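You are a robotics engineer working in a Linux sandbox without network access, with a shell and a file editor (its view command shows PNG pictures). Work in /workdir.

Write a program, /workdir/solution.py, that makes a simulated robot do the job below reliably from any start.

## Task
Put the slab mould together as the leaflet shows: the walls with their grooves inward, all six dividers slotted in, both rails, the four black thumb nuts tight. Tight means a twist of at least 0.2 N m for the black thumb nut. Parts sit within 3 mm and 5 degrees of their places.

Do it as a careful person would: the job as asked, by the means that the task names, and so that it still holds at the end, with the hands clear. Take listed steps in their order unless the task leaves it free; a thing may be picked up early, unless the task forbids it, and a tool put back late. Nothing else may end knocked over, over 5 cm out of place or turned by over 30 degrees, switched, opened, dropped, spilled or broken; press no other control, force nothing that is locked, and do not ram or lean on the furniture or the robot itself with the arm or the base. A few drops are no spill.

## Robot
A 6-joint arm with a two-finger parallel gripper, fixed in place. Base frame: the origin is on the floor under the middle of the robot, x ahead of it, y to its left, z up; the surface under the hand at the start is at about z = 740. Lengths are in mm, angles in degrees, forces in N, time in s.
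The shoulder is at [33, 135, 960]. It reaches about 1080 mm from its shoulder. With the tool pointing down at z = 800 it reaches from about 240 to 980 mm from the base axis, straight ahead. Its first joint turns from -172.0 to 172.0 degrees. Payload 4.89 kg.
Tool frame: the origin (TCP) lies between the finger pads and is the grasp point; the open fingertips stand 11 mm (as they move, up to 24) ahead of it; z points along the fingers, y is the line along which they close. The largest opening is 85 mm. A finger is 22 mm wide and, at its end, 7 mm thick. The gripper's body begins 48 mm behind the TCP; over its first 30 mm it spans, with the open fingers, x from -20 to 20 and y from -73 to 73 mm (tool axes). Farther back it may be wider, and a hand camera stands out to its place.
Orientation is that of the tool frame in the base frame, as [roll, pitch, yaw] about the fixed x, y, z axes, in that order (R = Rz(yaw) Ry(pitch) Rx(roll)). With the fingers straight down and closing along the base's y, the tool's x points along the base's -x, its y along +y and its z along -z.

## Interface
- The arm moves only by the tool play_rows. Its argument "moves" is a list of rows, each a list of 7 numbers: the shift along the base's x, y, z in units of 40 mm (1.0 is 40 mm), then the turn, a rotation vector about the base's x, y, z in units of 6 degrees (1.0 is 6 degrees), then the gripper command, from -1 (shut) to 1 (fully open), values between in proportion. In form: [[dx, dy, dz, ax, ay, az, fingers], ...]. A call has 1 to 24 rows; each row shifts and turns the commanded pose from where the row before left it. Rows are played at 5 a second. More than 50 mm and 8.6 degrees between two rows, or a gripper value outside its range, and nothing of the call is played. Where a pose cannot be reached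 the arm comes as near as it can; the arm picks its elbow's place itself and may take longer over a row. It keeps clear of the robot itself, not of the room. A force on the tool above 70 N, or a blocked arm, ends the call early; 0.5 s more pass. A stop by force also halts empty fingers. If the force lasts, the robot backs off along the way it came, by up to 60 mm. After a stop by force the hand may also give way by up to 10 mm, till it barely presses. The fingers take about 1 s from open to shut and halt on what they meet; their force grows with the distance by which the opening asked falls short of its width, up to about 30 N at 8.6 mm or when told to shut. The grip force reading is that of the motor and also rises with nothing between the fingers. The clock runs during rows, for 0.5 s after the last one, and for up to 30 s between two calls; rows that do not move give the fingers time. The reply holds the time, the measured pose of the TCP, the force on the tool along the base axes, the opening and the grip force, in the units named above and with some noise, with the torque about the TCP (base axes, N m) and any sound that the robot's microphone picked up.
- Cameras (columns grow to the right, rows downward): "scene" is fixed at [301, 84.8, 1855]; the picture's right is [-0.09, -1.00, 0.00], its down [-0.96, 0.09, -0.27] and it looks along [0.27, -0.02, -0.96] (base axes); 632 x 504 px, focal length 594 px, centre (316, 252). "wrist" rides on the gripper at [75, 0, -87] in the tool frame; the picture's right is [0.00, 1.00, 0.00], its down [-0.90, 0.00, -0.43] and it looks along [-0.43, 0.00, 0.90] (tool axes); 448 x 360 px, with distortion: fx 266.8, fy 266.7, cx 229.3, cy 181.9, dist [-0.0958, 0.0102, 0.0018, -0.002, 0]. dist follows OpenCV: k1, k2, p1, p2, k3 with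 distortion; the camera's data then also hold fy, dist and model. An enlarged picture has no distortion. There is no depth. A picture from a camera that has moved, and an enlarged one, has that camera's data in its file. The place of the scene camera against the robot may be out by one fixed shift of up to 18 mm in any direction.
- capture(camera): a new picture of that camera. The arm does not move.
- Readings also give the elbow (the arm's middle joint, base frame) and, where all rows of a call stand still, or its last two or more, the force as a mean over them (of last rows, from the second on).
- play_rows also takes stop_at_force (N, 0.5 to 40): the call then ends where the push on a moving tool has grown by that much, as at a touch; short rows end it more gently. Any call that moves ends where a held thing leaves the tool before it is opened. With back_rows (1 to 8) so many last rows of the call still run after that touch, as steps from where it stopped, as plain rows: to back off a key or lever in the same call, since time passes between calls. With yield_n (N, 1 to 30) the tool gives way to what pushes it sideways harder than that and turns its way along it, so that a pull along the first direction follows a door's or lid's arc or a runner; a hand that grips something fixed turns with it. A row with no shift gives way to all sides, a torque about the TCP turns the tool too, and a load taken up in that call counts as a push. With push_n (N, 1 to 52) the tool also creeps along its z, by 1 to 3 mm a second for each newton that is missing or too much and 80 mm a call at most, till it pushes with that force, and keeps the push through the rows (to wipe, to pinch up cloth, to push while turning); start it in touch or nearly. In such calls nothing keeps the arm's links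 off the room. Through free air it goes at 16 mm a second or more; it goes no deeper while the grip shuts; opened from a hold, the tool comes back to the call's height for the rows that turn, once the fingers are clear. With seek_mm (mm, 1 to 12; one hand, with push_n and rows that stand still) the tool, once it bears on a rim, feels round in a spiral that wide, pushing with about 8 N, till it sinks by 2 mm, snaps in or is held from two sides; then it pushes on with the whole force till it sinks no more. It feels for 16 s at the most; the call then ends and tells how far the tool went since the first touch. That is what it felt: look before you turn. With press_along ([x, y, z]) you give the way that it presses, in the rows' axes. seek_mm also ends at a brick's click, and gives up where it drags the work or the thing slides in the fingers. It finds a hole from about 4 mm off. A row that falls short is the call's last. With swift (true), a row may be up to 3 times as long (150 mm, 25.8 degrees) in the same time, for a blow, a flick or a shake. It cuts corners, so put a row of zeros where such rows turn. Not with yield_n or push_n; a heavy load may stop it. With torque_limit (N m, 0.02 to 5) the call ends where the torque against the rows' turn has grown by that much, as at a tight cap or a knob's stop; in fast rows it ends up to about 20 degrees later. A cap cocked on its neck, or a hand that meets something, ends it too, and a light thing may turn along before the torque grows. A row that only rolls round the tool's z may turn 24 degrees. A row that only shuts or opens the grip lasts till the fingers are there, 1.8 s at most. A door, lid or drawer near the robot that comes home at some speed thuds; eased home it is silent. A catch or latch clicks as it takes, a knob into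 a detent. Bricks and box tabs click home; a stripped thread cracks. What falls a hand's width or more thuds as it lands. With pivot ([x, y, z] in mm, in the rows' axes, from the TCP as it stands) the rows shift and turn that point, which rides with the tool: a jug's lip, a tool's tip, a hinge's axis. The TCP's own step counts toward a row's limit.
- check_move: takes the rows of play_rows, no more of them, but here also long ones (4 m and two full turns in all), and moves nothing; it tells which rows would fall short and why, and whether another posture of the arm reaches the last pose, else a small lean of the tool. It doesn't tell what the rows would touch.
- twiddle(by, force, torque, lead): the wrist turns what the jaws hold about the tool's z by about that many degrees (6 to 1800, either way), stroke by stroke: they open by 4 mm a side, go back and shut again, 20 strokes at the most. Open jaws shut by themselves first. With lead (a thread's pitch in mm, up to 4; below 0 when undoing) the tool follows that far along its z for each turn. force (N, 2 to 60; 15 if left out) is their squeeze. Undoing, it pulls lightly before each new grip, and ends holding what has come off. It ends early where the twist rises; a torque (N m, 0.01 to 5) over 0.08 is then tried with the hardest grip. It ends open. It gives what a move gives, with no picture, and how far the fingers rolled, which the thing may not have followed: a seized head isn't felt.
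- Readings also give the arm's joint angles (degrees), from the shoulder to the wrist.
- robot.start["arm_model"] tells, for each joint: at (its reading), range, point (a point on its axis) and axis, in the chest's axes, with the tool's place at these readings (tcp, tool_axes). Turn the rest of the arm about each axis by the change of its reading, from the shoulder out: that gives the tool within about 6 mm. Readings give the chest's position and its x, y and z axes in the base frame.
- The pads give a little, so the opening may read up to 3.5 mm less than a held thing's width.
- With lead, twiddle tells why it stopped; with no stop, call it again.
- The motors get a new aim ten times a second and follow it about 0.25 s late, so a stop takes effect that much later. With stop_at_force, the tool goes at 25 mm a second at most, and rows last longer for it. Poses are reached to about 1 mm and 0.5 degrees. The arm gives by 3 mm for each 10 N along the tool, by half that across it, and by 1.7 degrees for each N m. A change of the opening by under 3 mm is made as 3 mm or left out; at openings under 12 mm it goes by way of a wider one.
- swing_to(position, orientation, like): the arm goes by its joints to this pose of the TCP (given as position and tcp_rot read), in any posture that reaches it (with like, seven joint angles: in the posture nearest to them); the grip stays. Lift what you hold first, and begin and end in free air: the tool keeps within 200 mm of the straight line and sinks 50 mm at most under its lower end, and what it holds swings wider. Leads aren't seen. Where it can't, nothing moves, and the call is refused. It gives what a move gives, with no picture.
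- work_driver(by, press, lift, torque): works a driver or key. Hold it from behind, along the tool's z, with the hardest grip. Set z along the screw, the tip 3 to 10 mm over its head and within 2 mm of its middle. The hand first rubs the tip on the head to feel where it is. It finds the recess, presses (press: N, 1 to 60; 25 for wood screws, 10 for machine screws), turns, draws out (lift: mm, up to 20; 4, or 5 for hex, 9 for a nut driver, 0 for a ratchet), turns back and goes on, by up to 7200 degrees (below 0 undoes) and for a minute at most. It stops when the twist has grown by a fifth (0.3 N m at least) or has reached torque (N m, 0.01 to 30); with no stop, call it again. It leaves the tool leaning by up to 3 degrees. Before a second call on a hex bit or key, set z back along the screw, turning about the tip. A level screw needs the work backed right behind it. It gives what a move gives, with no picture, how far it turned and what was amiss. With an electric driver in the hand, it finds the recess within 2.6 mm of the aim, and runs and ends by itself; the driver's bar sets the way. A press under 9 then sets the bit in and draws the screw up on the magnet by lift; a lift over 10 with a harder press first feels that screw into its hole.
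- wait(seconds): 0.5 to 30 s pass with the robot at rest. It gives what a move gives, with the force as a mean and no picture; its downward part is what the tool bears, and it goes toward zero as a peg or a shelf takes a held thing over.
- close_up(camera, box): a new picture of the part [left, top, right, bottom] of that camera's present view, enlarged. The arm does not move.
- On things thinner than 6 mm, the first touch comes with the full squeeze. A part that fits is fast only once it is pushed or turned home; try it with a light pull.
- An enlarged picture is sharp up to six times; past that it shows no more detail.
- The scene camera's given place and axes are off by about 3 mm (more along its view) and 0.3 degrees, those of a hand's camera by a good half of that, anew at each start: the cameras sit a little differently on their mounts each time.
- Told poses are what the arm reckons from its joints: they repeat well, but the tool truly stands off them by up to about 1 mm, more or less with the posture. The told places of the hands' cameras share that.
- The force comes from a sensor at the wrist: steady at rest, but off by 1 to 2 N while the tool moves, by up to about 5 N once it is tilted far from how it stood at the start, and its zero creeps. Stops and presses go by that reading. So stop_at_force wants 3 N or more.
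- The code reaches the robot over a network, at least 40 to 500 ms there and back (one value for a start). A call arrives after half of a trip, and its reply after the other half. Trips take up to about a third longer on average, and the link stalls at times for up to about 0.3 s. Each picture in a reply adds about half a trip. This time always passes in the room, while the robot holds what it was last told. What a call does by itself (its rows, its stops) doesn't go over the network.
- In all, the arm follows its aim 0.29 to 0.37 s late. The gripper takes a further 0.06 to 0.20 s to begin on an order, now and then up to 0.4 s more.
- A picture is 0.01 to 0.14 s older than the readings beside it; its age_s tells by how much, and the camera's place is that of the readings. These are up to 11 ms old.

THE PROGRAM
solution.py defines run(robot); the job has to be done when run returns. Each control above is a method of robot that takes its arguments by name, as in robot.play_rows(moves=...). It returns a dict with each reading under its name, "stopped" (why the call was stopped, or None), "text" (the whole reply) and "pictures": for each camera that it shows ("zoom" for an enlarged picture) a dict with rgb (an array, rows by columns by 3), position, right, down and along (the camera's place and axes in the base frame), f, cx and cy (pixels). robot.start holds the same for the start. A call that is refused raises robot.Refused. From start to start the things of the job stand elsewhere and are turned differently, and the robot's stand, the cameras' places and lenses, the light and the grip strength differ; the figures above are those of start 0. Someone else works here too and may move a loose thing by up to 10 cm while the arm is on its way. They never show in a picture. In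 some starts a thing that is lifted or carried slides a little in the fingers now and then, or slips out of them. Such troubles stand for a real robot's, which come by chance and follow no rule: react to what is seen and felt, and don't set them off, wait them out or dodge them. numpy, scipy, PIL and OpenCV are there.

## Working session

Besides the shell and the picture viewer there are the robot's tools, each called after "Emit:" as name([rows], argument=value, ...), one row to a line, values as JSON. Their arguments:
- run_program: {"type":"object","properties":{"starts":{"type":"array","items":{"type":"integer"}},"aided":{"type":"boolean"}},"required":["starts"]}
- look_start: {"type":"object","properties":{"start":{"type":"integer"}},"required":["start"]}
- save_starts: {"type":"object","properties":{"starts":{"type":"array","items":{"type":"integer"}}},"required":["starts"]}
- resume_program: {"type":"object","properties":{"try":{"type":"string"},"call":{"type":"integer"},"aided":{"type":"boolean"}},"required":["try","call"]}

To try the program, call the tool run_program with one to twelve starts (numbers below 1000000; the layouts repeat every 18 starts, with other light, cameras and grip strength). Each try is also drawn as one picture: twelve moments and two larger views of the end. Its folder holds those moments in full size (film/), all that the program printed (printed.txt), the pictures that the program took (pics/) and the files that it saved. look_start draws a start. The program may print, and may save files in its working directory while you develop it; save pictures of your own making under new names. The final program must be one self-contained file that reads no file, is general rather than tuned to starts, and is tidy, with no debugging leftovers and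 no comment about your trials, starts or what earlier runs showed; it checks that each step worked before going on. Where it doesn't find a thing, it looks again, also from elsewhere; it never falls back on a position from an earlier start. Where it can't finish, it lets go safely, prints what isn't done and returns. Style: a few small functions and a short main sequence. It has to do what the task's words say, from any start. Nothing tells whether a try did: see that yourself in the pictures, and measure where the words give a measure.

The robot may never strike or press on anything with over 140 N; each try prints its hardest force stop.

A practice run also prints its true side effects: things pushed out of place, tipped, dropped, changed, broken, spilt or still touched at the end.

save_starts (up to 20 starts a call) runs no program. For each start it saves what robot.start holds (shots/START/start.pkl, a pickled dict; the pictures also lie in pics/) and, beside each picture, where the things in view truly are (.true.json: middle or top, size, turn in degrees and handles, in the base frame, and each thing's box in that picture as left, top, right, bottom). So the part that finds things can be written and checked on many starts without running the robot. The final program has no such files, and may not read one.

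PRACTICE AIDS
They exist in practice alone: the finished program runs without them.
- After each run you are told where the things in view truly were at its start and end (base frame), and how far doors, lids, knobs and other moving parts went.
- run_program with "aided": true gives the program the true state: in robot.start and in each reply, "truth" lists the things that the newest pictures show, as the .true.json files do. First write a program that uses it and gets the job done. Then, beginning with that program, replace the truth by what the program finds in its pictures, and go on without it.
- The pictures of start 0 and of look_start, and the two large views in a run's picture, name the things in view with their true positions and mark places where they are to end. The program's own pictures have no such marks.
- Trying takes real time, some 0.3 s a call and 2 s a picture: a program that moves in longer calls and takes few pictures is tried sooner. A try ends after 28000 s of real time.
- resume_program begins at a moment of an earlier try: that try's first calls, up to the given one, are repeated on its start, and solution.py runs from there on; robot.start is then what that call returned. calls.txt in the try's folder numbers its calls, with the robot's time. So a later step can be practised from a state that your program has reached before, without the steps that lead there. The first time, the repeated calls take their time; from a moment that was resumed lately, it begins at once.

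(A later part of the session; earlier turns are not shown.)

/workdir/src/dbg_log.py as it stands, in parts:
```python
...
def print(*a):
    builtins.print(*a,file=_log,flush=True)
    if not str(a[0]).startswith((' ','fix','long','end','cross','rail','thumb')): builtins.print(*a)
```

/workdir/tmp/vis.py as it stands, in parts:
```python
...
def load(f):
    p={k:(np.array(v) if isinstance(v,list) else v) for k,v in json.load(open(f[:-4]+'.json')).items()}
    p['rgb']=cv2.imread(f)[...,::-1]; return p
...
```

```bash
cd /workdir; cat src/f_bench.py src/g_job.py; cat src/dbg_*.py
```

```text
# ---------------------------------------------------------------- what is where

class Trouble(Exception):
    """A step went wrong in a way that calls for another look."""


class Bench:
    """Keeps track of the things on the bench, and takes the hand among them."""

    def __init__(self, robot):
        self.arm = Arm(robot)
        self.room = self.board = self.base = self.plane = None
        self.loose, self.placed, self.held, self.sweeps = [], [], None, 0

    def obstacles(self):
        return ([(BASE_BOXES, self.base), (BOARD_BOXES, self.board), (ROOM_BOXES, self.room)] +
                [(shape.boxes, self.base @ place) for shape, place in self.placed] +
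                [(shape.boxes, T) for shape, T in self.loose])

    def lane(self, T):
        """T, drawn in until a long part can be turned there without meeting the leaflet or the side wall."""
        forward = max(0.0, 135.0 + apply(inv(self.board), T[:3, 3])[1])
        inward = max(0.0, 175.0 - apply(inv(self.room), T[:3, 3])[0])
        return pose(*(inward * self.room[:3, 0] - forward * self.board[:3, 1])) @ T

    def travel(self, goal):
        arm = self.arm
        start, end = self.lane(above(arm.pose)), self.lane(goal)
        if not arm.move(above(arm.pose), start, *arm.between(start, end), goal, rest=3):
            raise Trouble('the arm was stopped on its way: %s' % arm.state['stopped'])

    def find_leaflet(self):
        """Looks out over the bench for the leaflet, which tells how the bench runs and where its back is."""
        arm, views = self.arm, []
        arm.move(raised(arm.pose, 1080 - arm.pose[2, 3]), rest=0)
        for bearings in ((-45, -15, 15), (0, -30, -60)):
            for bearing in bearings:
                goal = pose(*arm.foot[:2], 0, bearing) @ pose(430, 0, 1080, 0, -28) @ downward(0, 0, 0, 180)
                arm.move(*arm.between(arm.pose, goal), rest=3)
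                views.append(arm.glance())
            arm.grey[:] = grey_of(views)
            for merit, T in candidates(LEAFLET, views, pose(*(arm.foot + (700, -200, 0)), -100), 500, 70):
                if merit > 0.6 and apply(inv(T), arm.foot)[1] < -450:
                    self.board = T @ pose(0, -LEAFLET.size[1] / 2)
                    self.room = self.board @ pose(-490, 190)
                    return
        raise Trouble('the leaflet does not show')

    def view_from_above(self, spot, turn):
        """A wide picture of that spot, from as nearly above it as the arm's reach and the room allow."""
        arm, back = self.arm, bearing_of(apply(self.board, (50, -470, 0)) - spot)
        for lean in range(0, 51, 5):
            T = pose(*spot[:2], TABLE, back, lean) @ downward(0, 0, 280, yaw_of(self.board) + turn - back)
            if arm.reaches(T) and np.allclose(self.lane(T), T):
                self.travel(T)
                return [arm.glance()]
        return []

    def sweep(self):
        """Wide pictures of the whole workplace, out along its back and home along its front; each time from new places."""
        shift, self.sweeps = (0, 40, -30)[self.sweeps % 3], self.sweeps + 1
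        xs = np.arange(-460, 500, 135) + shift
        stops = [(x, -80 + shift, 0) for x in xs] + [(x, -370 - shift, 180) for x in xs[::-1]]
        return [view for x, y, turn in stops for view in self.view_from_above(apply(self.board, (x, y, 0)), turn)]

    def find_side_wall(self, views):
        for merit, T in candidates(SEAM, views, self.board @ pose(-580, -200, 0, -90), 120, 8):
            if merit > 1.5:
                seam = T @ pose(0, -2, 0, 90)
                self.room = seam @ pose(0, apply(inv(seam), self.board[:3, 3])[1] + 190)
                return

    def find_base(self, views):
        near = self.board @ pose(0, -280) if self.base is None else self.base
        for _, T in candidates(BASE, views, near, 400)[:4]:
            T, share = confirm(alone(BASE) + self.placed, T, views)
            if share > 0.55:
                self.base = level(T, FLOOR)
                return True
        return False

    def find_parts(self, views):
        """Lists the parts that still lie loose."""
        self.loose = []
        for shape, seats, *_ in STEPS:
            wanted = len(seats) - [kind for kind, _ in self.placed].count(shape) - (shape is self.held)
            for _, T in candidates(shape, views, self.board @ pose(0, -200), 660) if wanted else ():
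                if wanted and not any(covers(kind, K, T) for kind, K in self.loose + [(BASE, self.base)]):
                    T, share = confirm(alone(shape), T, views)
                    if share > (0.7 if shape is NUT else 0.6):
                        self.loose.append((shape, T))
                        wanted -= 1
            if wanted: print('  MISSING', wanted, shape.name)  # dbg

    def calibrate(self):
        """Finds how the hand camera truly sits, from views of the base that have to agree."""
        arm, corners, shots, pairs = self.arm, grid_over(BASE.boxes[0], 999)[1::2], [], []
        for turn, aside in ((-130, 0), (-70, -60), (0, 60), (0, -60), (70, 60), (130, 0)):
            yaw = bearing_of(arm.foot - self.base[:3, 3]) + turn
            self.travel(downward(*self.base[:2, 3], 985, yaw) @ pose(65, aside))
            read = arm.pose
            views = arm.look(alone(BASE), self.base, arm.fingers(), margin=20)
            pairs.append((read, views[0].told))
            T, share = find(alone(BASE), self.base, views, arm.fingers(), 8.0, (9, 9, 9, 1, 1, 3))
            if share > 0.6:
                shots.append((views[0].told, apply(inv(views[0].pose) @ T, corners)))

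        def misses(v):
            rows = [v[:6] / [3, 3, 3, 0.3, 0.3, 0.3] * 0.1, v[8:9] * 10]
            for told, seen in shots:
                p = apply(inv(told @ twist(v[:6])) @ self.base @ twist(v[6:]), corners)
                rows.append(((p[:, :2] / p[:, 2:] - seen[:, :2] / seen[:, 2:]) * seen[:, 2:]).ravel())
            return np.concatenate(rows)

        while len(shots) >= 4:
            v = least_squares(misses, np.zeros(12), loss='soft_l1', f_scale=0.3).x
            worst = abs(misses(v)[7:]).reshape(len(shots), -1).max(1)
            print('fix', v.round(2), worst.round(2))  # dbg
            if worst.max() < 0.8:
                arm.fix[:] = twist(v[:6])
                self.base = self.plane = self.base @ twist(v[6:])
                arm.agree(pairs)
                return True
            del shots[worst.argmax()]
        return False

    def survey(self):
        """Finds everything anew."""
        if self.board is None:
            self.find_leaflet()
        for _ in range(3):
            views = self.sweep()
            if self.plane is None:
                self.find_side_wall(views)
            if self.find_base(views) and (self.plane is not None or self.calibrate()):
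                self.find_parts(views)
                return views
        raise Trouble('the base does not show')

    def sight_mould(self, blockers, kinds=(), everything=False):
        """Finds the base from where the hand stands, by its own edges and those of the given kinds of parts."""
        pieces = alone(BASE) + [part for part in self.placed if part[0] in kinds]
        views = self.arm.look(alone(BASE) + self.placed if everything else pieces, self.base, blockers)
        blockers = blockers + [(s.boxes, self.base @ place) for s, place in self.placed if s not in kinds]
        T = self.plane @ level(inv(self.plane) @ self.base, 0)
        T, share = find(pieces, T, views, blockers, 4.0, (2, 2, 0.3 if everything else 0.04, 0.01, 0.01, 1))
        print('  mould', untwist(inv(self.base) @ T).round(2), round(share, 2), len(views))  # dbg
        if share < 0.55:
            raise Trouble('the mould is not where it was')
        self.base = T
        return views

    def inspect(self):
        """Measures where each part sits on the base; one that isn't down in its seat counts as loose again."""
        arm, home = self.arm, bearing_of(self.arm.foot - self.base[:3, 3])
        yaw = min((yaw_of(self.base) + k for k in (-90, 90)), key=lambda a: abs(wrap(a - home)))
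        self.travel(downward(*self.base[:2, 3], 995, yaw) @ pose(25))
        views, seated = self.sight_mould(arm.fingers(), everything=True), []
        for shape, place in self.placed:
            blockers = arm.fingers() + [(s.boxes, self.base @ p) for s, p in self.placed if p is not place]
            T, share = find(alone(shape), self.base @ place, views, blockers, 1.5, (0.5, 0.5, 0.02, 0.02, 0.01, 0.3))
            seated.append((shape, inv(self.base) @ T))
            if place is self.placed[-1][1] or len(self.placed) in (12, 16):  # dbg
                F, better = fit(alone(shape), T, views, blockers, (1, 1, 3, 0.02, 3, 0.3))  # dbg
                print('  seen', shape.name, seated[-1][1][:3, 3].round(2), yaw_of(seated[-1][1]).round(2), round(share, 2), untwist(inv(T) @ F).round(1), round(better, 2))  # dbg
        self.placed = seated


# ---------------------------------------------------------------- taking and fitting

class Job(Bench):
    """held is the kind of part in the fingers, grip its pose in the tool's frame, and home where it came from."""

    grip = home = None

    def choose_grip(self, shape, T, seat):
        """The handiest grip that has room. Gives the tool's pose, the part's pose in it, and whether it can be seated."""
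        arm, points, obstacles = self.arm, hand_points(opening_for(shape)), self.obstacles()
        goals, best = ways_round(shape, self.base @ seat), (np.inf, None)
        for cost, side, along, pitch, roll in grips_of(shape):
            if cost >= best[0]:
                break
            tool, grip = T @ grip_pose(shape, side, along, pitch, roll), inv(grip_pose(shape, side, along, pitch, 0))
            if arm.reaches(tool) and arm.reaches(above(tool)):
                room = min(clearance(apply(tool, points), obstacles), clearance(arm.wrist(tool), obstacles) - 45,
                           clearance(arm.wrist(above(tool)), obstacles) - 45)
                handy = any(arm.reaches(goal @ inv(grip)) for goal in goals) and (
                    shape not in WALLS or (abs(pitch) <= 12 and abs(along - shape.hold[0]) <= 20))
                cost += 5 * (not handy) + max(0, 6 - room) + abs(arm.joints(tool)[1]) / 1000
                if room > 1.5 and cost < best[0]:
                    best = cost, (tool, grip, handy)
                    note = side, along, pitch, roll, round(room, 1), handy  # dbg
        if best[1] is None:
            raise Trouble('there is no way to grip the %s' % shape.name)
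        print('  grip', *note)  # dbg
        return best[1]

    def sight_loose(self, shape, T):
        """Finds a loose part closely from where the hand stands, and for a wall which side its grooves are on."""
        arm, sigma = self.arm, (5, 5, 0.05, 0.1, 0.1, 0.01) if shape is NUT else (5, 5, 0.4, 0.1, 0.1, 3)
        blockers = arm.fingers() + [(kind.boxes, K) for kind, K in self.loose if K is not T]
        views = arm.look(alone(shape), T, blockers, margin=20)
        fits = [find(alone(shape), T @ pose(yaw=turn), views, blockers, 8.0, sigma)
                for turn in ((0, 180) if shape in WALLS else (0,))]
        found, share = max(fits, key=lambda one: one[1])
        print('  loose', untwist(inv(T) @ found).round(2), [round(float(s), 2) for _, s in fits], len(views))  # dbg
        if share < 0.6:
            raise Trouble('the %s is not where it was' % shape.name)
        return found

    def sight_held(self):
        """Finds how the part sits in the fingers; says whether it has slid."""
        arm, shape, blockers = self.arm, self.held, self.arm.fingers()
        if not self.holding():
            raise Trouble('the %s is not in the fingers' % shape.name)
        views = arm.look(alone(shape), arm.pose @ self.grip, blockers, margin=25)
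        was = arm.pose @ self.grip
        firm, share = fit(alone(shape), was, views, blockers, (1, 0.3, 0.02, 0.02, 0.01, 0.003 if shape is NUT else 0.3))
        free, better = find_shifted(shape, was @ pose(z=-5), views, blockers, 10.0)
        print('  held', untwist(inv(was) @ firm).round(2), round(share, 2), untwist(inv(was) @ free).round(2), round(better, 2), arm.state['grip_width'], arm.state['clock'])  # dbg
        if max(share, better) < 0.5:
            raise Trouble('the %s does not show in the fingers' % shape.name)
        slid = abs(untwist(inv(was) @ free) * [1, 0, 1, 0, 1.5, 0]).max() > 2 and better > share - 0.02
        self.grip = inv(arm.pose) @ (free if slid else firm)
        return slid

    def holding(self):
        if self.held and abs(self.arm.state['grip_width'] + 1.0 - self.held.size[1]) > 3.0:
            return False
        return self.held is not None

    def pick(self, shape, seat):
        """Lifts the nearest loose part of that kind; says whether it can be seated as it is held."""
        arm, places = self.arm, [k for k, (kind, _) in enumerate(self.loose) if kind is shape]
        if not places:
            raise Trouble('no %s is to be seen' % shape.name)
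        index = min(places, key=lambda k: norm((self.loose[k][1] - self.base)[:2, 3]))
        arm.opening = opening_for(shape)
        self.travel(above(self.choose_grip(shape, self.loose[index][1], seat)[0]))
        T = self.sight_loose(*self.loose[index])
        self.loose[index] = shape, T
        tool, grip, handy = self.choose_grip(shape, T, seat)
        if norm(untwist(inv(arm.pose) @ tool)[3:]) > 15:
            self.travel(above(tool))
        arm.move(above(tool), raised(tool, shape.hold[1] + 12))
        if not arm.move(tool, step=4.0, stop_at_force=5):
            raise Trouble('the fingers met something')
        arm.locate()
        off = untwist(inv(tool @ grip) @ arm.pose @ grip)
        self.held, self.grip, self.home = shape, grip @ inv(twist(off * [1, 0, 1, 0, 1, 0])), T
        arm.grip(0.0)
        print('  closed', arm.state['grip_width'], arm.state['force'], arm.state['grasp_force'], off.round(2))  # dbg
        if not self.holding():
            self.release()
            raise Trouble('the fingers missed the %s' % shape.name)
        del self.loose[index]
        arm.move(raised(tool, 30), step=10.0, rest=0)
        return handy

    def release(self):
        arm, shape, self.held = self.arm, self.held, None
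        arm.grip(opening_for(shape) - 4)
        arm.move(raised(arm.pose, shape.hold[1] + 8), step=12.0, rest=0)

    def put_down(self, spot):
        """Stands the held part at that pose, or the other way round there."""
        arm = self.arm
        spot = min((spot, spot @ pose(yaw=180)), key=lambda T: abs(arm.joints(T @ inv(self.grip))[1]))
        self.travel(above(spot @ inv(self.grip)))
        self.sight_held()
        arm.move(raised(spot @ inv(self.grip), 25))
        arm.move(raised(spot @ inv(self.grip), -1), step=2.0, stop_at_force=4)
        self.loose.append((self.held, level(arm.pose @ self.grip, spot[2, 3])))
        self.release()

    def aim(self, seat, slide):
        """Holds the part just over its seat. Gives the tool's pose for the seated part."""
        arm, inward = self.arm, -unit(self.base[:3, :2] @ seat[:2, 3])
        tool = self.base @ seat @ inv(self.grip)
        self.travel(above(pose(*(35 * inward - 30 * tool[:3, 0])) @ tool))
        self.sight_held()
        arm.move(above(pose(*(25 * inward + 25 * tool[:3, 0])) @ tool), rest=3)
        self.sight_mould(arm.fingers() + [(self.held.boxes, arm.pose @ self.grip)], WALLS + (LONG_DIVIDER, RAIL))
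        for _ in range(4):
            tool = self.base @ seat @ inv(self.grip)
            arm.move(raised(tool, max(slide + 20, arm.pose[2, 3] - tool[2, 3])), rest=0)
            arm.move(raised(tool, slide + 4), step=5.0, stop_at_force=5)
            print('  settle', *[np.round(v, 2) for v in arm.settle(raised(tool, slide + 4))])
            grip = self.grip
            if not self.sight_held():
                self.grip = grip
                return tool
        raise Trouble('the %s keeps sliding in the fingers' % self.held.name)

    def lower(self, tool):
        """Slides the held part down until the tool is at that pose; says whether it got there."""
        arm = self.arm
        left = arm.pose[2, 3] - tool[2, 3]
        for way, step in ((10.0, 1.0), (left - 9.0, 3.0)):
            ok = arm.move(raised(arm.pose, -way), step=step, rest=0, stop_at_force=6)
            print('  lower', ok, untwist(arm.pose @ inv(tool))[3:].round(2), (arm.pose - tool)[:3, 3].round(2), arm.state['force'], arm.state['torque'])  # dbg
            if not ok:
                break
        return arm.pose[2, 3] - tool[2, 3] < 0.5 * left

    def screw(self, tool):
        """Sets the held nut on its stud and turns it down until it is tight."""
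        arm = self.arm
        arm.move(raised(arm.pose, -15), step=1.0, rest=0, stop_at_force=4)
        print('  touch', untwist(inv(tool) @ arm.pose).round(2), arm.state['force'])  # dbg
        if arm.pose[2, 3] - tool[2, 3] > 10:
            return False
        for _ in range(8):
            reply = arm.robot.twiddle(by=1800, lead=1.0, torque=0.35)
            arm.read(reply)
            print('  twiddle', untwist(inv(tool) @ arm.pose).round(2), reply['stopped'], reply['fingers rolled'], reply['strokes'], reply['torque'])  # dbg
            if reply['stopped']:
                break
        return True

    def fit_part(self, shape, seat, mate, slide):
        """Takes a part of that kind, unless it is held already, and puts it into the seat."""
        arm = self.arm
        if not self.held and not self.pick(shape, seat):
            self.put_down(self.base @ pose(z=shape.size[2]))
            self.pick(shape, seat)
        seat = seat_between(seat, [part for part in self.placed if part[0] is mate])
        seat = min(ways_round(shape, seat), key=lambda way: abs(arm.joints(self.base @ way @ inv(self.grip))[1]))
        for _ in range(3):
            tool = self.aim(seat, slide)
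            if self.screw(tool) if shape is NUT else self.lower(tool):
                self.placed.append((shape, seat))
                self.release()
                return self.inspect()
        raise Trouble('the %s does not go in' % shape.name)

    def insist(self, shape, seat, mate, slide):
        """Fills one seat, with a new look at everything after each setback."""
        count = len(self.placed)
        for _ in range(4):
            try:
                return self.fit_part(shape, seat, mate, slide) if len(self.placed) == count else self.inspect()
            except Trouble as trouble:
                print('Looking again:', trouble)
                if not self.holding():
                    self.held = None
                    self.arm.opening = 85.0
                self.survey()
        raise Trouble('the %s could not be fitted' % shape.name)


def run(robot):
    job = Job(robot)
    job.survey()
    for shape, seats, mate, slide in STEPS:
        for k, seat in enumerate(seats):
            print(shape.name, k, job.arm.state['clock'])  # dbg
            job.insist(shape, seat, mate, slide)


def overlay(pieces,T,view,blockers=(),sc=1,span=0.4):
    im=cv2.resize(np.clip(view.rgb,0,255).astype(np.uint8)[...,::-1],None,fx=sc,fy=sc,interpolation=cv2.INTER_CUBIC)
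    for t in traces_of(pieces,T,[view],blockers,1.0):
        at,w=t.pick(T,span)
        for uv,a,ww,mm in zip(t.uv,at,w,t.mm):
            ok=ww>0.3 and abs(a)<max(0.4/mm,1)
            p=(uv+0.5)*sc-0.5
            cv2.circle(im,(int(p[0]*16),int(p[1]*16)),12,(0,200,0) if ok else (0,0,255),-1,cv2.LINE_AA,4)
    return im
def montage(ims,cols):
    H=max(i.shape[0] for i in ims);W=max(i.shape[1] for i in ims)
    o=np.zeros(((len(ims)+cols-1)//cols*H,cols*W,3),np.uint8)
    for k,i in enumerate(ims): o[k//cols*H:k//cols*H+i.shape[0],k%cols*W:k%cols*W+i.shape[1]]=i
    return o


import os,time
np.set_printoptions(suppress=True,linewidth=200)
_fit=fit; _n=[0]
def fit(pieces,T,views,blockers,sigma):
    T2,share=_fit(pieces,T,views,blockers,sigma)
    if views and views[0].f>300 and (SAVE_ALL or share<0.7):
        _n[0]+=1
        cv2.imwrite('fit%03d_%s_%02d.jpg'%(_n[0],pieces[-1][0].name.replace(' ','')+str(len(pieces)),int(share*99)),montage([overlay(pieces,T2,v,blockers) for v in views],3))
    return T2,share
SAVE_ALL=False
import sys,builtins
_log=open('log.txt','w')
def print(*a):
    builtins.print(*a,file=_log,flush=True)
    if not str(a[0]).startswith((' ','fix','long','end','cross','rail','thumb')): builtins.print(*a)


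del STEPS[-1]


import pickle
def resumed(robot):
    now=robot.start
    robot.start=pickle.load(open('/workdir/shots/4/start.pkl','rb'))
    job=Job(robot); arm=job.arm
    arm.fix=twist([-1.17,-0.95,-3.76,0.07,0.11,-0.18]); arm.mount[:3,3]=[75.08,0.05,-87.65]; arm.bias=np.array([.9,0,0])
    arm.read(robot.wait(seconds=0.5)); arm.opening=arm.state['grip_width']
    job.base=job.plane=pose(578,-226,FLOOR,-92)@twist([0,0,0,.1,.05,0]); job.boards=[pose(758,-218,740,-92.7)]
    job.placed=[(s,seat) for s,seats,_,_ in STEPS[:5] for seat in seats]
    job.loose=[(NUT,pose(x,y,NUT.rest)) for x,y in ((608,1),(701,41),(732,139),(820,63))]
    return job
def run(robot):
    job=resumed(robot); arm=job.arm
    job.inspect()
    shape,seats,mate,slide=STEPS[5]
    for k in range(2):
        print(shape.name, k, job.arm.state['clock'])
        job.fit_part(shape, seats[k:], mate, slide)


import pickle
REC={}
def run(robot):
    job = Job(robot); arm=job.arm
    job.find_leaflet()
    views = job.sweep()
    c = candidates(BASE, views, apply(job.board,(0,-300,0))[:2], 400)
    job.base = c[0][1]
    pack=lambda vs:[dict(rgb=v.rgb.astype(np.uint8),told=v.told,f=v.f,centre=v.centre) for v in vs]
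    D=dict(first=pack(REC['first']),views=pack(views),board=job.board,grey=arm.grey)
    pickle.dump(D, open('log.pkl', 'wb'))
    job.calibrate()
    D.update(fix=arm.fix,base=job.base)
    pickle.dump(D, open('log.pkl', 'wb'))


def run(robot):
    import pickle
    rng=np.random.default_rng(0)
    arm=Arm(robot); arm.fix=twist([-1.0,-0.95,-3.6,0.08,0.1,-0.17])
    arm.move(raised(arm.pose,1080-arm.pose[2,3]))
    base=pose(578,-226,FLOOR,-92)
    arm.move(*arm.between(arm.pose,downward(620,-110,900,100)),rest=4)
    log=[]; C=np.eye(4); C[:3,:3]=downward(0,0,0,100)[:3,:3]
    def P(tag,steps,**k):
        rows=[]
        for s in steps:
            s=np.array(s,float); C[:3,3]+=s[:3]; C[:3,:3]=Rotation.from_rotvec(s[3:],degrees=True).as_matrix()@C[:3,:3]
            rows.append([*(s[:3]/40),*(s[3:]/6),1])
        arm.play(rows,**k); p=arm.pose.copy()
        uv=np.clip(arm.pixels(apply(base,[(-145,115,0)]))[0],40,[400,320])
        v=arm.picture([uv[0]-37,uv[1]-30,uv[0]+37,uv[1]+30])
        log.append(dict(tag=tag,cmd=C.copy(),read=p,pic=arm.pose.copy(),cam=v.pose,f=v.f,c=v.centre,rgb=v.rgb.astype(np.uint8)))
    Z=np.zeros(6)
    P('start',[Z,Z])
    for d in (2,3,4,6,10,16):
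        D=np.array([d,d,d,d/2,d/2,d/2.]); D[3:]=np.minimum(D[3:],4.5)
        for k in range(12):
            e=rng.uniform(-1,1,6)*[.5,.5,.5,.25,.25,.25]-untwist(C@inv(downward(0,0,0,100)))
            P('d%g'%d,[D+e,Z,-D,Z,Z])
    d=4; D=np.array([d,d,d,d/2,d/2,d/2.])
    for k in range(12):
        e=rng.uniform(-1,1,6)*[.5,.5,.5,.25,.25,.25]-untwist(C@inv(downward(0,0,0,100)))
        P('wait',[D+e,Z,Z,Z,Z,Z,-D,Z,Z,Z,Z])
    pickle.dump(log,open('log.pkl','wb'))


NAMES={'long wall':LONG_WALL,'end wall':END_WALL,'long divider':LONG_DIVIDER,'cross divider':CROSS_DIVIDER,'clamp rail':RAIL,'black thumb nut':NUT}
def truth_survey(self):
    arm=self.arm
    arm.move(raised(arm.pose,1080-arm.pose[2,3]))
    arm.move(*arm.between(arm.pose,downward(130,-450,1080,110)))
    r=self.robot.capture(camera='scene')
    for t in r['truth']:
        c=t['centre']
        if t['name']=='slab mould base': self.base=pose(c[0],c[1],FLOOR,t['yaw'])
        elif t['name'] in NAMES: sh=NAMES[t['name']]; self.loose.append((sh,pose(c[0],c[1],sh.rest,t['yaw']+180)))
    self.boards=[pose(758,-218,740,-92.7)]
Job.survey=truth_survey
_ts=truth_survey
def ts2(self):
    _ts(self)
    if sum(s is NUT for s,_ in self.loose)<4: self.loose.append((NUT,pose(701,41,NUT.rest)))
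Job.survey=ts2
```

```bash
cd /workdir; cat tmp/lg.py; python3 tmp/lg.py runs/023_start54 | head -120
```

```text
import sys,re
# condensed log
for f in sys.argv[1:]:
    print('==',f); out=''
    for l in open(f+'/log.txt'):
        l=l.rstrip()
        nums=[float(x) for x in re.findall(r'-?\d+\.?\d*(?:e-?\d+)?',l)]
        if l.startswith('  held'):
            fr=nums[7:13]
            out+=' H(%g,%g,%g|%.2f/%.2f@%d)'%(round(fr[0],1),round(fr[2],1),round(fr[4],1),nums[6],nums[13],nums[-1]) if max(abs(fr[0]),abs(fr[2]),abs(fr[4])*1.5)>2 or nums[6]<.7 else ' h'
        elif l.startswith('  grip'):
            g=' g(%s)'%','.join(l.split()[2:])
            if not out.endswith(g): out+=g
        elif l.startswith('  loose'): out+=' L%s'%l[l.rindex('['):l.rindex(']')+1].replace(' ','')
        elif l.startswith('  closed'): out+=' w%.1f'%nums[0]
        elif l.startswith('  mould'): out+=' m' if nums[6]>.8 and max(map(abs,nums[:2]))<1.2 else ' M(%g,%g,%.2f)'%(nums[0],nums[1],nums[6])
        elif l.startswith('  settle'): out+=' s%d'%nums[-1]
        elif l.startswith('  lower'): out+='' if 'True' in l and nums[5]>3 else ' z%g%s'%(round(nums[5],1),'' if 'True' in l else '!')
        elif l.startswith('  seen'): out+=' S(%.2f dz%g p%g)'%(nums[4],nums[7],nums[9]) if nums[4]<.75 or abs(nums[7])>1.5 else ''
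        elif l.startswith('  '): out+=' <'+l.strip()+'>'
        elif l.startswith('fix'): out+=' fix%g'%max(nums[12:])
        else: out+='\n'+l[:110]
    print(out)
== runs/023_start54
 fix0.29
long wall 0 106.2 g(34,0,0,8.0,True) L[0.76,1.0] g(34,0,0,8.0,True) w23.9 h m s8 h z-0.5 m
long wall 1 200.4 g(34,0,0,8.0,True) L[0.98,0.75] g(34,0,0,8.0,True) w23.9 h m s8 h z0.4 m
end wall 0 271.8 g(0,0,0,8.0,True) L[0.85,0.88] g(0,0,0,8.0,True) w16.1 H(0.5,-5.2,-5.7|0.89/0.95@303) m s3 h z16.9! m S(0.07 dz0.1 p0.4)
end wall 1 333.8 g(0,0,0,8.0,True) L[0.88,0.96] g(0,0,0,8.0,True) w16.1 h M(0.35,-0.03,0.74) s8 h z0.5! m S(0.83 dz2.7 p-0.2)
long divider 0 408.0 g(24,0,0,7.9,True) L[0.91] g(24,0,0,7.9,True) w3.9
Looking again: the arm was stopped on its way: stopped in row 5: the held thing left the tool; the commanded p H(-0.5,-5,0|0.00/0.00@513)
Looking again: the long divider does not show in the fingers H(-0,-5,-0|0.00/0.00@729)
Looking again: the long divider does not show in the fingers H(-0,-5,0|0.00/0.00@880)
Looking again: the long divider does not show in the fingers
```

View /workdir/start0/pics/000_scene.png

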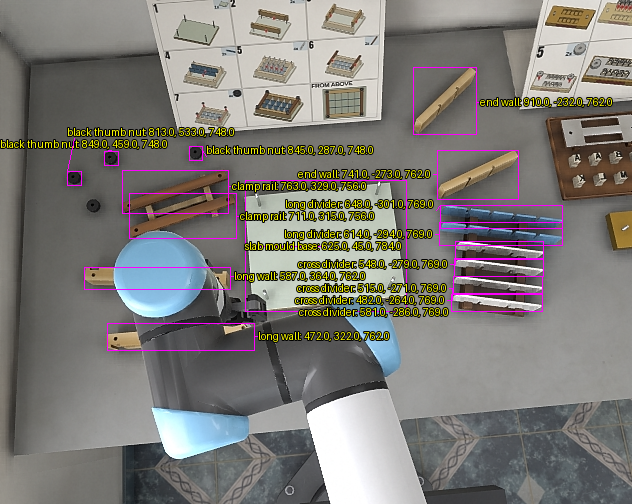

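```bash
cd /workdir; python3 tmp/lg.py runs/023_start{56,57,59,62,64,70,71}
```

```text
== runs/023_start56
 fix0.47
long wall 0 102.8 g(34,0,0,6.6,True) L[0.99,0.76] g(34,0,0,6.7,True) w23.9 h m s5 h z0.8! m
long wall 1 190.3 g(34,0,0,8.0,True) L[1.0,0.74] g(34,0,0,8.0,True) w23.9 h m s0 h z0.3 m
end wall 0 243.8 g(0,0,0,8.0,True) L[0.88,0.96] g(0,0,0,8.0,True) w16.0 h m s4 h z0.7! m S(0.65 dz5.3 p0.1)
end wall 1 298.8 g(0,0,-12,5.0,True) L[0.98,0.86] g(0,0,-12,4.6,True) w16.0 H(0,-2.8,1.2|0.90/0.94@324) m s8 h z1 m
long divider 0 366.9 g(24,0,0,7.5,True) L[0.92] g(24,0,0,7.4,True) w4.1 H(0.2,-5.2,3.9|0.93/0.93@389) M(0.21,0.06,0.66) s8 h z11.9! m
long divider 1 432.7 g(24,0,0,8.0,True) L[0.92] g(24,0,0,8.0,True) w4.1 H(0.6,-3.1,1.8|0.92/0.92@456) M(0.02,0.13,0.69) s2 h z-0.5! m
cross divider 0 486.3 g(0,0,0,8.0,True) L[1.0] g(0,0,0,8.0,True) w4.1 h m s2 h z0.6 m
cross divider 1 537.7 g(0,0,0,8.0,True) L[1.0] g(0,0,0,8.0,True) w4.1 H(-0,-1.4,1.6|1.00/1.00@560) m s2 h z-0.4 m
cross divider 2 589.3 g(0,0,0,8.0,True) L[0.98] g(0,0,0,8.0,True) w4.1 H(-0.2,-1.4,2.2|1.00/1.00@612) m s6 h z0.1 m
cross divider 3 650.7 g(0,0,0,8.0,True) L[0.98] g(0,0,0,8.0,True) w4.1 h m s2 H(0.1,-0.6,1.9|1.00/1.00@687) s3 h z28.8! H(-2.1,-3.5,-5.6|0.98/1.00@707) m s3 h z31.9! h m s1 h z30.7!
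Looking again: the cross divider does not go in
== runs/023_start57
 fix0.14
long wall 0 92.0 g(34,0,0,8.0,True) L[0.76,0.97] g(34,0,0,8.0,True) w24.1 h m s8 h z0.7! m
long wall 1 183.3 g(34,0,0,8.0,True) L[0.97,0.76] g(34,0,0,8.0,True) w24.1 h m s8 h z0.5 m
end wall 0 253.7 g(0,0,0,8.0,True) L[0.88,0.95] g(0,0,0,8.0,True) w15.8 h m s7 h z0.9! m S(0.92 dz3.1 p-0.1)
end wall 1 306.3 g(20,6,8,6.0,True) L[0.95,0.86] g(20,6,8,6.0,True) w15.8 h M(-0.32,0.76,0.76) s2 h z1.2! m S(0.68 dz1.5 p-0)
long divider 0 361.4 g(24,0,0,7.8,True) L[0.95] g(24,0,0,7.9,True) w4.0 H(0.2,4.6,-2.6|0.97/0.98@385) m s3 H(0.2,-1.9,1.4|0.95/0.95@398) s8 H(0.3,-1.3,1.9|0.96/0.97@416) s1 h z1.4! m
long divider 1 437.8 g(24,0,0,8.0,True) L[0.94] g(24,0,0,8.0,True) w4.0 H(0.6,-7.5,7|0.96/0.97@461) m s8 H(0,-2.1,-0|0.96/0.97@483) s3 h z10.2! m S(0.10 dz10.6 p-5)
cross divider 0 507.1 g(0,0,0,7.7,True) L[1.0] g(0,0,0,8.0,True) w4.0 H(0.2,2.5,-1.9|1.00/1.00@529) M(0.05,0.33,0.67) s7 h z3.1! m S(0.96 dz-2.2 p-0.1)
cross divider 1 568.6 g(0,0,0,8.0,True) L[1.0] g(0,0,0,8.0,True) w4.0 H(0.4,-1.2,2.2|1.00/1.00@591) M(-0.07,0.16,0.80) s5 h z0.5 m S(0.98 dz3.6 p-1.6)
cross divider 2 626.6 g(0,0,0,7.9,True) L[1.0] g(0,0,0,7.9,True) w4.0 H(0.1,2.8,-0.9|1.00/1.00@648) M(-0.5,0.16,0.71) s4 H(-0,2,-1.9|1.00/1.00@664) s2 h z4.8! m
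cross divider 3 689.9 g(0,0,0,8.0,True) L[1.0] g(0,0,0,8.0,True) w4.0 H(-0.3,-0.1,-2.9|1.00/1.00@712) m s8 H(0.5,6.4,-1|1.00/1.00@735) s8 h z5.8! m
rail 0 772.6 g(10,0,0,8.0,True) L[0.98] g(10,0,0,8.0,True) w20.1 h M(0.02,0.38,0.75) s8 h z0.1 m S(0.89 dz-1.8 p-0)
rail 1 835.7 g(10,4,0,8.0,True) L[0.98] g(10,4,0,8.0,True) w20.1 h m s7 h z-0.8 m S(0.81 dz3.8 p-0.3) S(0.86 dz-8.6 p-0.1) S(0.86 dz-1.6 p-0.2)
== runs/023_start59
 fix0.43
long wall 0 86.7 g(34,0,0,8.0,True) L[0.76,0.99] g(34,0,0,8.0,True) w23.9 h m s7 h z0.7 m
long wall 1 169.1 g(34,0,0,8.0,True) L[0.99,0.75] g(34,0,0,8.0,True) w23.9 h m s4 h z0.2! m
end wall 0 225.8 g(0,0,0,8.0,True) L[0.84,0.88] g(0,0,0,8.0,True) w16.1 h m s6 h z0.5 m
end wall 1 274.1 g(20,12,0,7.0,True) L[0.9,0.98] g(20,12,0,7.0,True) w16.1 h M(0.15,-0.68,0.76) s0 h z0.8! m
long divider 0 320.5 g(24,0,0,7.4,True) L[0.91] g(24,0,0,7.7,True) w3.9 h m s5 h z0.4! m S(0.87 dz-1.6 p-0.5)
long divider 1 369.2 g(24,0,0,8.0,True) L[0.91] g(24,0,0,8.0,True) w3.9 h m s8 h z-0.2 m S(0.85 dz-2.3 p-0.6)
cross divider 0 423.0 g(0,0,0,8.0,True) L[1.0] g(0,0,0,7.6,True) w3.9 h m s2 h z-0.2 m
cross divider 1 462.9 g(0,0,0,8.0,True) L[1.0] g(0,0,0,7.7,True) w3.9 h m s3 h z-0.2 m S(0.99 dz2.6 p0.8)
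cross divider 2 504.7 g(0,0,0,8.0,True) L[1.0] g(0,0,0,8.0,True) w3.9 H(0.1,-0.6,2.4|1.00/1.00@522) m s6 h z22.4! m S(0.99 dz-2.4 p-0.4)
cross divider 3 550.6 g(0,0,0,8.0,True) L[1.0] g(0,0,0,8.0,True) w3.9 h m s2 h z-0.1 m
rail 0 590.7 g(10,0,0,8.0,True) L[0.96] g(10,0,0,8.0,True) w20.0 h m s4 h z0.1 m S(0.89 dz-2.1 p-0)
rail 1 632.6 g(10,0,0,8.0,True) L[0.96] g(10,0,0,8.0,True) w20.0 H(0.4,2.1,-1.3|1.00/1.00@650) m s7 h z2.2! m S(0.90 dz-2.9 p0.1) S(0.88 dz-1.8 p-0.2)
== runs/023_start62
 fix0.41
long wall 0 118.5 g(34,0,0,8.0,True) L[0.96,0.76] g(34,0,0,8.0,True) w24.0 h m s4 h z44.4! H(-1.3,1.2,-2.4|0.73/0.98@201) M(-0.12,-1.38,0.99) s8 h z0.4 m
long wall 1 251.6 g(34,0,0,8.0,True) L[0.99,0.76] g(34,0,0,8.0,True) w24.0 h m s6 h z0.5! m
end wall 0 325.1 g(0,0,0,8.0,True) L[0.95,0.9] g(0,0,0,8.0,True) w16.0 h m s8 h z1.1! m S(0.56 dz4.1 p-0.6)
end wall 1 396.9 g(0,12,-12,5.0,True) L[0.98,0.88] g(0,6,-12,5.1,True) w16.0 h m s6 h z2.1! m
long divider 0 471.4 g(24,0,0,7.8,True) L[0.93] g(24,0,0,7.7,True) w4.1 H(0.3,-3.2,3.5|0.96/0.98@495) M(0.14,0.27,0.78) s2 h z0.7 m S(0.81 dz-1.7 p-0.7)
long divider 1 529.0 g(24,0,0,8.0,True) L[0.95] g(24,0,0,8.0,True) w4.1 h m s2 H(0.2,-1.1,1.7|0.98/0.99@569) s0 h z-0.8 m S(0.85 dz-1.6 p-0.5)
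cross divider 0 592.4 g(0,0,0,8.0,True) L[1.0] g(0,0,0,8.0,True) w4.1 H(-0.1,2.7,-0.8|1.00/1.00@615) m s3 h z2.8! m
cross divider 1 651.0 g(0,0,0,8.0,True) L[1.0] g(0,0,0,8.0,True) w4.1 H(0.2,3.9,-1.7|1.00/1.00@673) M(0.14,-0.19,0.78) s5 h z4.4! m
cross divider 2 714.3 g(0,0,0,8.0,True) L[1.0] g(0,0,0,8.0,True) w4.1 H(-0.1,-2.8,-1.8|0.99/0.99@737) m s8 H(0.5,5.7,1|1.00/1.00@770) s3 H(0,2.1,-1|1.00/1.00@783) s7 h z6.9! m
cross divider 3 822.2 g(0,0,0,8.0,True) L[1.0] g(0,0,0,8.0,True) w4.1 H(-0.2,3.7,-1.4|1.00/1.00@845) m s5 h z4.4! m S(0.93 dz-1.8 p-0.4)
rail 0 886.2 g(10,0,0,8.0,True) L[0.93] g(10,0,0,8.0,True) w20.1 h m s4 h z0.4! m
rail 1 945.9 g(10,0,0,8.0,True) L[0.91] g(10,0,0,8.0,True) w20.1 h M(-0.4,0.28,0.80) s3 h z0.6 m S(0.80 dz-2.2 p-0.1) S(0.54 dz-3.2 p3.7) S(0.97 dz5.9 p-2.6) S(0.90 dz-1.6 p-0.2)
== runs/023_start64
 fix0.29
long wall 0 96.8 g(34,0,0,8.0,True) L[0.99,0.75] g(34,0,0,8.0,True) w24.2 h m s8 h z0.2 m
long wall 1 187.2 g(34,0,0,8.0,True) L[0.74,0.99] g(34,0,0,8.0,True) w24.2 H(1.7,-3.4,3.2|0.64/0.99@208) m s8 h z0.2 m
end wall 0 249.4 g(0,0,0,8.0,True) L[0.86,0.94] g(0,0,0,8.0,True) w16.0 h m s8 h z0.8 m S(0.62 dz1.4 p0)
end wall 1 309.0 g(20,0,-8,6.0,True) L[0.9,0.92] g(20,0,-8,6.0,True) w16.0 h m s2 h z1.6! m
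long divider 0 359.3 g(24,0,0,7.8,True) L[0.91] g(24,0,0,7.7,True) w3.9 H(-0,2.1,-2|0.92/0.93@380) M(-0.1,-0.27,0.75) s3 H(0.2,-8.1,6.9|0.89/0.95@394) s2 H(0.1,-4.3,3.4|0.95/0.97@403) s8 h z8.9! m S(0.19 dz0.1 p-1.8)
long divider 1 438.5 g(24,0,0,7.9,True) L[0.91] g(24,0,0,7.4,True) w3.9 H(0,4.7,-2.9|0.92/0.93@459) M(0.09,-0.03,0.72) s6 h z3.5! m S(0.67 dz-1.1 p-0)
cross divider 0 495.8 g(0,0,0,7.9,True) L[1.0] g(0,0,0,7.5,True) w3.9 H(-0.7,-6.1,-4.3|1.00/1.00@517) M(-2.82,2.3,0.40)
Looking again: the mould is not where it was
== runs/023_start70
 fix0.22
long wall 0 108.8 g(34,0,0,8.0,True) L[0.76,0.98] g(34,0,0,8.0,True) w24.0 h m s8 h z0.1 m
long wall 1 205.1 g(34,0,-4,7.0,True) L[0.99,0.79] g(34,0,-4,7.0,True) w24.0 H(1.6,-4.7,4.2|0.52/1.00@233) m s5 h z0.4 m
end wall 0 272.6 g(0,6,0,7.8,True) L[0.93,0.92] g(0,6,0,7.8,True) w15.9 h M(-0.09,0.12,0.66) s2 h z1.3 m
end wall 1 334.3 g(20,18,-12,4.7,False) L[0.8,0.92] g(20,18,-12,4.7,False) w15.9 h g(0,0,0,8.0,True) L[0.94,0.88] g(0,0,0,8.0,True) w15.9 h m s3 h z0.6 m S(0.85 dz3.6 p-0.2)
long divider 0 427.5 g(24,0,0,8.0,True) L[0.89] g(24,0,0,8.0,True) w4.0 h M(0.16,0.06,0.67) s0 h z0.3! m S(0.88 dz-1.9 p-1)
long divider 1 477.4 g(24,0,0,8.0,True) L[0.93] g(24,0,0,8.0,True) w4.0 H(-0.3,3.3,-2.6|0.90/0.93@500) M(-0.16,-0.22,0.76) s7 H(0.5,3.4,-0.8|0.94/0.93@526) s5 h z4.3! m S(0.88 dz-2.1 p-0.5)
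cross divider 0 560.2 g(0,0,0,8.0,True) L[1.0] g(0,0,0,7.9,True) w4.0 h m s3 h z0.1 m
cross divider 1 613.9 g(0,0,0,8.0,True) L[1.0] g(0,0,0,8.0,True) w4.0
Looking again: the arm was stopped on its way: stopped in row 6: the held thing left the tool; the commanded p
== runs/023_start71
 fix0.57
long wall 0 97.5 g(34,0,0,8.0,True) L[0.97,0.79] g(34,0,0,8.0,True) w24.0 h m s2 h z0.8 m
long wall 1 174.4 g(54,36,0,6.0,False) L[0.97,0.88] g(54,36,0,6.0,False) w24.0 h g(34,0,0,8.0,True) L[1.0,0.74] g(34,0,0,8.0,True) w24.0 h m s4 h z0.3 m
end wall 0 259.7 g(0,0,0,8.0,True) L[0.84,0.93] g(0,0,0,8.0,True) w16.1 H(0.5,-5.9,-6.7|0.92/0.92@280) m s4 h z16.9! m S(0.08 dz-0.1 p-0.3)
end wall 1 310.6 g(0,0,0,8.0,True) L[0.84,0.89] g(0,0,0,8.0,True) w16.1 h m s5 h z0.3 m S(0.88 dz1.6 p-0.3)
long divider 0 375.2 g(24,0,0,7.7,True) L[0.92] g(24,0,0,7.1,True) w4.0 H(-0.2,4.4,-3.1|0.96/0.99@399) M(-0.86,-0.37,0.79) s8 H(-1.4,-7.1,-1.4|0.77/0.94@423) s3 h z18.5! m S(0.10 dz2.9 p-3.1)
long divider 1 448.1 g(24,0,0,8.0,True) L[0.94] g(24,0,0,8.0,True) w4.0 H(0.1,-4.3,2.9|0.97/0.95@472) M(-1.12,0.33,0.55) s4 H(-0.2,-6.7,0.2|0.93/0.92@489) s4 h z19! M(1.27,0.02,1.00) S(0.04 dz-0.6 p0.8)
cross divider 0 515.7 g(0,0,0,7.9,True) L[0.99] g(0,0,0,8.0,True) w4.0 H(0.1,0.7,-1.7|1.00/1.00@536) M(-0.89,0.04,0.41)
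Looking again: the mould is not where it was
```

```bash
cd /workdir; ls runs/023_start54 | head -50; ls runs/023_start54/film; sed -n 1,40p runs/023_start54/log.txt
```

```text
calls.txt
film
film.png
fit001_endwall1_07.jpg
fit002_endwall1_07.jpg
fit003_endwall1_07.jpg
fit004_longdivider1_00.jpg
fit005_longdivider1_00.jpg
fit006_longdivider1_00.jpg
fit007_longdivider1_00.jpg
fit008_longdivider1_00.jpg
fit009_longdivider1_00.jpg
log.txt
pics
printed.txt
solution.py
00_0s.png
01_37s.png
02_77s.png
03_101s.png
04_171s.png
05_240s.png
06_341s.png
07_470s.png
08_668s.png
09_787s.png
10_930s.png
11_1074s.png
fix [-0.72 -0.15  2.4   0.04 -0.12  0.03  0.03 -1.59  0.    0.1   0.05 -0.05] [0.29 0.2  0.1  0.18 0.21 0.2 ]
long wall 0 106.2
  grip 0 34 0 0 8.0 True
  loose [   0.27   -0.49   -0.06   -0.05    0.06 -179.97] [0.76, 1.0] 3
  grip 180 34 0 0 8.0 True
  closed 23.9 [-0.1, 0.1, 0.7] 20.6 [ 0.4   0.03  0.93  0.06 -0.17 -0.04]
  held [-0.09 -0.03  0.   -0.    0.   -0.07] 0.88 [-0.1   0.08  0.92  0.   -0.1  -0.03] 0.88 23.9 155.8
  mould [ 0.06  0.12 -0.03 -0.   -0.    0.02] 0.99 4
  settle [-0.42 -0.01 -0.58  0.01 -0.06 -0.  ] 8
  held [ 0.01 -0.09  0.   -0.    0.   -0.01] 0.88 [0.04 0.02 1.05 0.   0.03 0.  ] 0.87 23.9 181.9
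  lower True [-0.08  0.1   0.  ] [ 0.08  0.11 62.97] [-0.5, 0.3, -1.4] [0.01, -0.02, 0.01]
  lower True [-0.08  0.1   0.  ] [ 0.38 -0.09 -0.53] [-0.1, 0.4, -0.8] [0.01, -0.01, -0.02]
  mould [-0.15  0.02 -0.07  0.    0.   -0.01] 0.99 4
  seen long wall [  0.1  -90.59  45.01] 0.04 0.94 [ 0.  -0.   0.5 -0.   0.  -0. ] 0.94
long wall 1 200.4
  grip 0 34 0 0 8.0 True
  loose [0.14 0.53 0.15 0.02 0.05 0.05] [0.98, 0.75] 3
  grip 0 34 0 0 8.0 True
  closed 23.9 [0.0, -0.1, 0.3] 21.3 [-0.01 -0.07 -0.39 -0.02 -0.11  0.14]
  held [ 0.43 -0.09 -0.   -0.    0.    0.14] 0.99 [ 0.44 -0.14 -0.31 -0.    0.02  0.16] 1.0 23.9 226.8
  mould [-0.07 -0.3   0.14  0.   -0.   -0.  ] 0.95 4
  settle [ 0.17 -0.33  0.49 -0.04 -0.34  0.05] 8
  held [-0.    0.06 -0.   -0.    0.   -0.08] 1.0 [-0.    0.   -0.43 -0.   -0.04 -0.06] 1.0 23.9 253.6
  lower True [ 0.03  0.4  -0.07] [ 0.27  0.33 62.53] [-0.7, 0.2, -1.6] [0.04, -0.09, 0.01]
  lower True [-0.17  0.3  -0.07] [-0.13  0.53  0.43] [-0.5, 0.2, 0.8] [-0.04, -0.02, -0.02]
  mould [ 0.04  0.2  -0.2   0.    0.   -0.01] 1.0 4
  seen long wall [-0.58 90.83 45.01] 179.88 0.96 [ 0.   0.2  0.4  0.  -0.   0. ] 0.96
end wall 0 271.8
  grip 0 0 0 0 8.0 True
  loose [  0.38  -0.15   0.25   0.1   -0.01 179.99] [0.85, 0.88] 2
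  grip 0 0 0 0 8.0 True
  closed 16.1 [-0.8, 0.2, 1.0] 20.9 [ 0.91 -0.25 -0.75  0.07  0.35 -0.02]
  held [ 0.5  -0.01 -0.    0.    0.   -0.04] 0.89 [ 0.51 -0.22 -5.16 -0.01 -5.68  0.22] 0.95 16.1 303.0
  mould [ 0.23 -0.24  0.18 -0.   -0.   -0.03] 0.95 4
  settle [ 0.08  0.2   0.19 -0.1  -0.09 -0.02] 3
  held [ 0.   -0.18 -0.    0.    0.    0.18] 0.72 [-0.01 -0.16  0.44  0.   -0.01  0.2 ] 0.72 16.1 318.8
  lower True [0.05 0.13 0.02] [-0.03 -0.3  38.79] [-1.0, -0.4, -0.9] [0.06, -0.13, 0.0]
  lower False [ 0.05 -0.27  0.02] [-0.03 -0.2  16.89] [-0.9, -0.3, 0.3] [0.06, -0.21, 0.01]
  mould [-0.37  0.36 -0.04  0.    0.    0.03] 1.0 4
  seen end wall [-117.02   -0.33   45.  ] -90.47 0.07 [ 0.1 -0.1  0.1 -0.   0.4  0. ] 0.08
```

```bash
cd /workdir; for s in 54 56 64 70; do echo == $s; grep -n -i -B3 -A1 "left the tool" runs/023_start$s/calls.txt | cut -c1-260 | head -14; done; head -5 runs/023_start54/calls.txt | cut -c1-200; python3 - <<'E'
import json,glob
d=json.load(open(glob.glob('/workdir/shots/4/pics/*scene*.true.json')[0]))
print(json.dumps(d)[:1500])
E
```

```text
== 54
== 56
== 64
== 70
1 1.0 s play_rows
2 4.9 s play_rows
3 5.2 s close_up
4 8.1 s play_rows
5 8.4 s close_up
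{"time_s": 0.0, "things": [{"name": "slab mould base", "centre": [578.0, -226.0, 784.0], "size": [290.0, 230.0, 88.0], "yaw": -92.0, "tilt": 0, "foot_top_z": [740.0, 828.0], "box": [262, 204, 398, 310]}, {"name": "long wall", "centre": [345.0, -136.0, 762.0], "size": [264.0, 24.0, 45.0], "yaw": 62.0, "tilt": 0, "foot_top_z": [740.0, 785.0], "box": [232, 330, 351, 400]}, {"name": "end wall", "centre": [435.0, -542.0, 762.0], "size": [166.0, 16.0, 45.0], "yaw": -122.0, "tilt": 0, "foot_top_z": [740.0, 785.0], "box": [443, 291, 522, 340]}, {"name": "long divider", "centre": [661.0, -527.0, 769.0], "size": [224.0, 4.0, 44.0], "yaw": -91.0, "tilt": 0, "foot_top_z": [747.0, 791.0], "box": [413, 209, 517, 221]}, {"name": "clamp rail", "centre": [587.0, 142.0, 756.0], "size": [212.0, 20.0, 9.0], "yaw": -94.0, "tilt": 0, "foot_top_z": [752.0, 761.0], "box": [113, 253, 211, 266]}, {"name": "long wall", "centre": [391.0, 137.0, 762.0], "size": [264.0, 24.0, 45.0], "yaw": 170.0, "tilt": 0, "foot_top_z": [740.0, 785.0], "box": [150, 284, 180, 356]}, {"name": "end wall", "centre": [851.0, -522.0, 762.0], "size": [166.0, 16.0, 45.0], "yaw": 138.0, "tilt": 0, "foot_top_z": [740.0, 785.0], "box": [427, 108, 479, 170]}, {"name": "long divider", "centre": [695.0, -528.0, 769.0], "size": [224.0, 4.0, 44.0], "yaw": -91.0, "tilt": 0, "foot_top_z": [747.0, 791.0], "box": [411, 195, 515, 207]}, {"name": "clamp rail", "centre": [641.0, 138.0, 756.0], "size": [212.0, 20.0, 9.0], "yaw": -94.0, "tilt": 
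```

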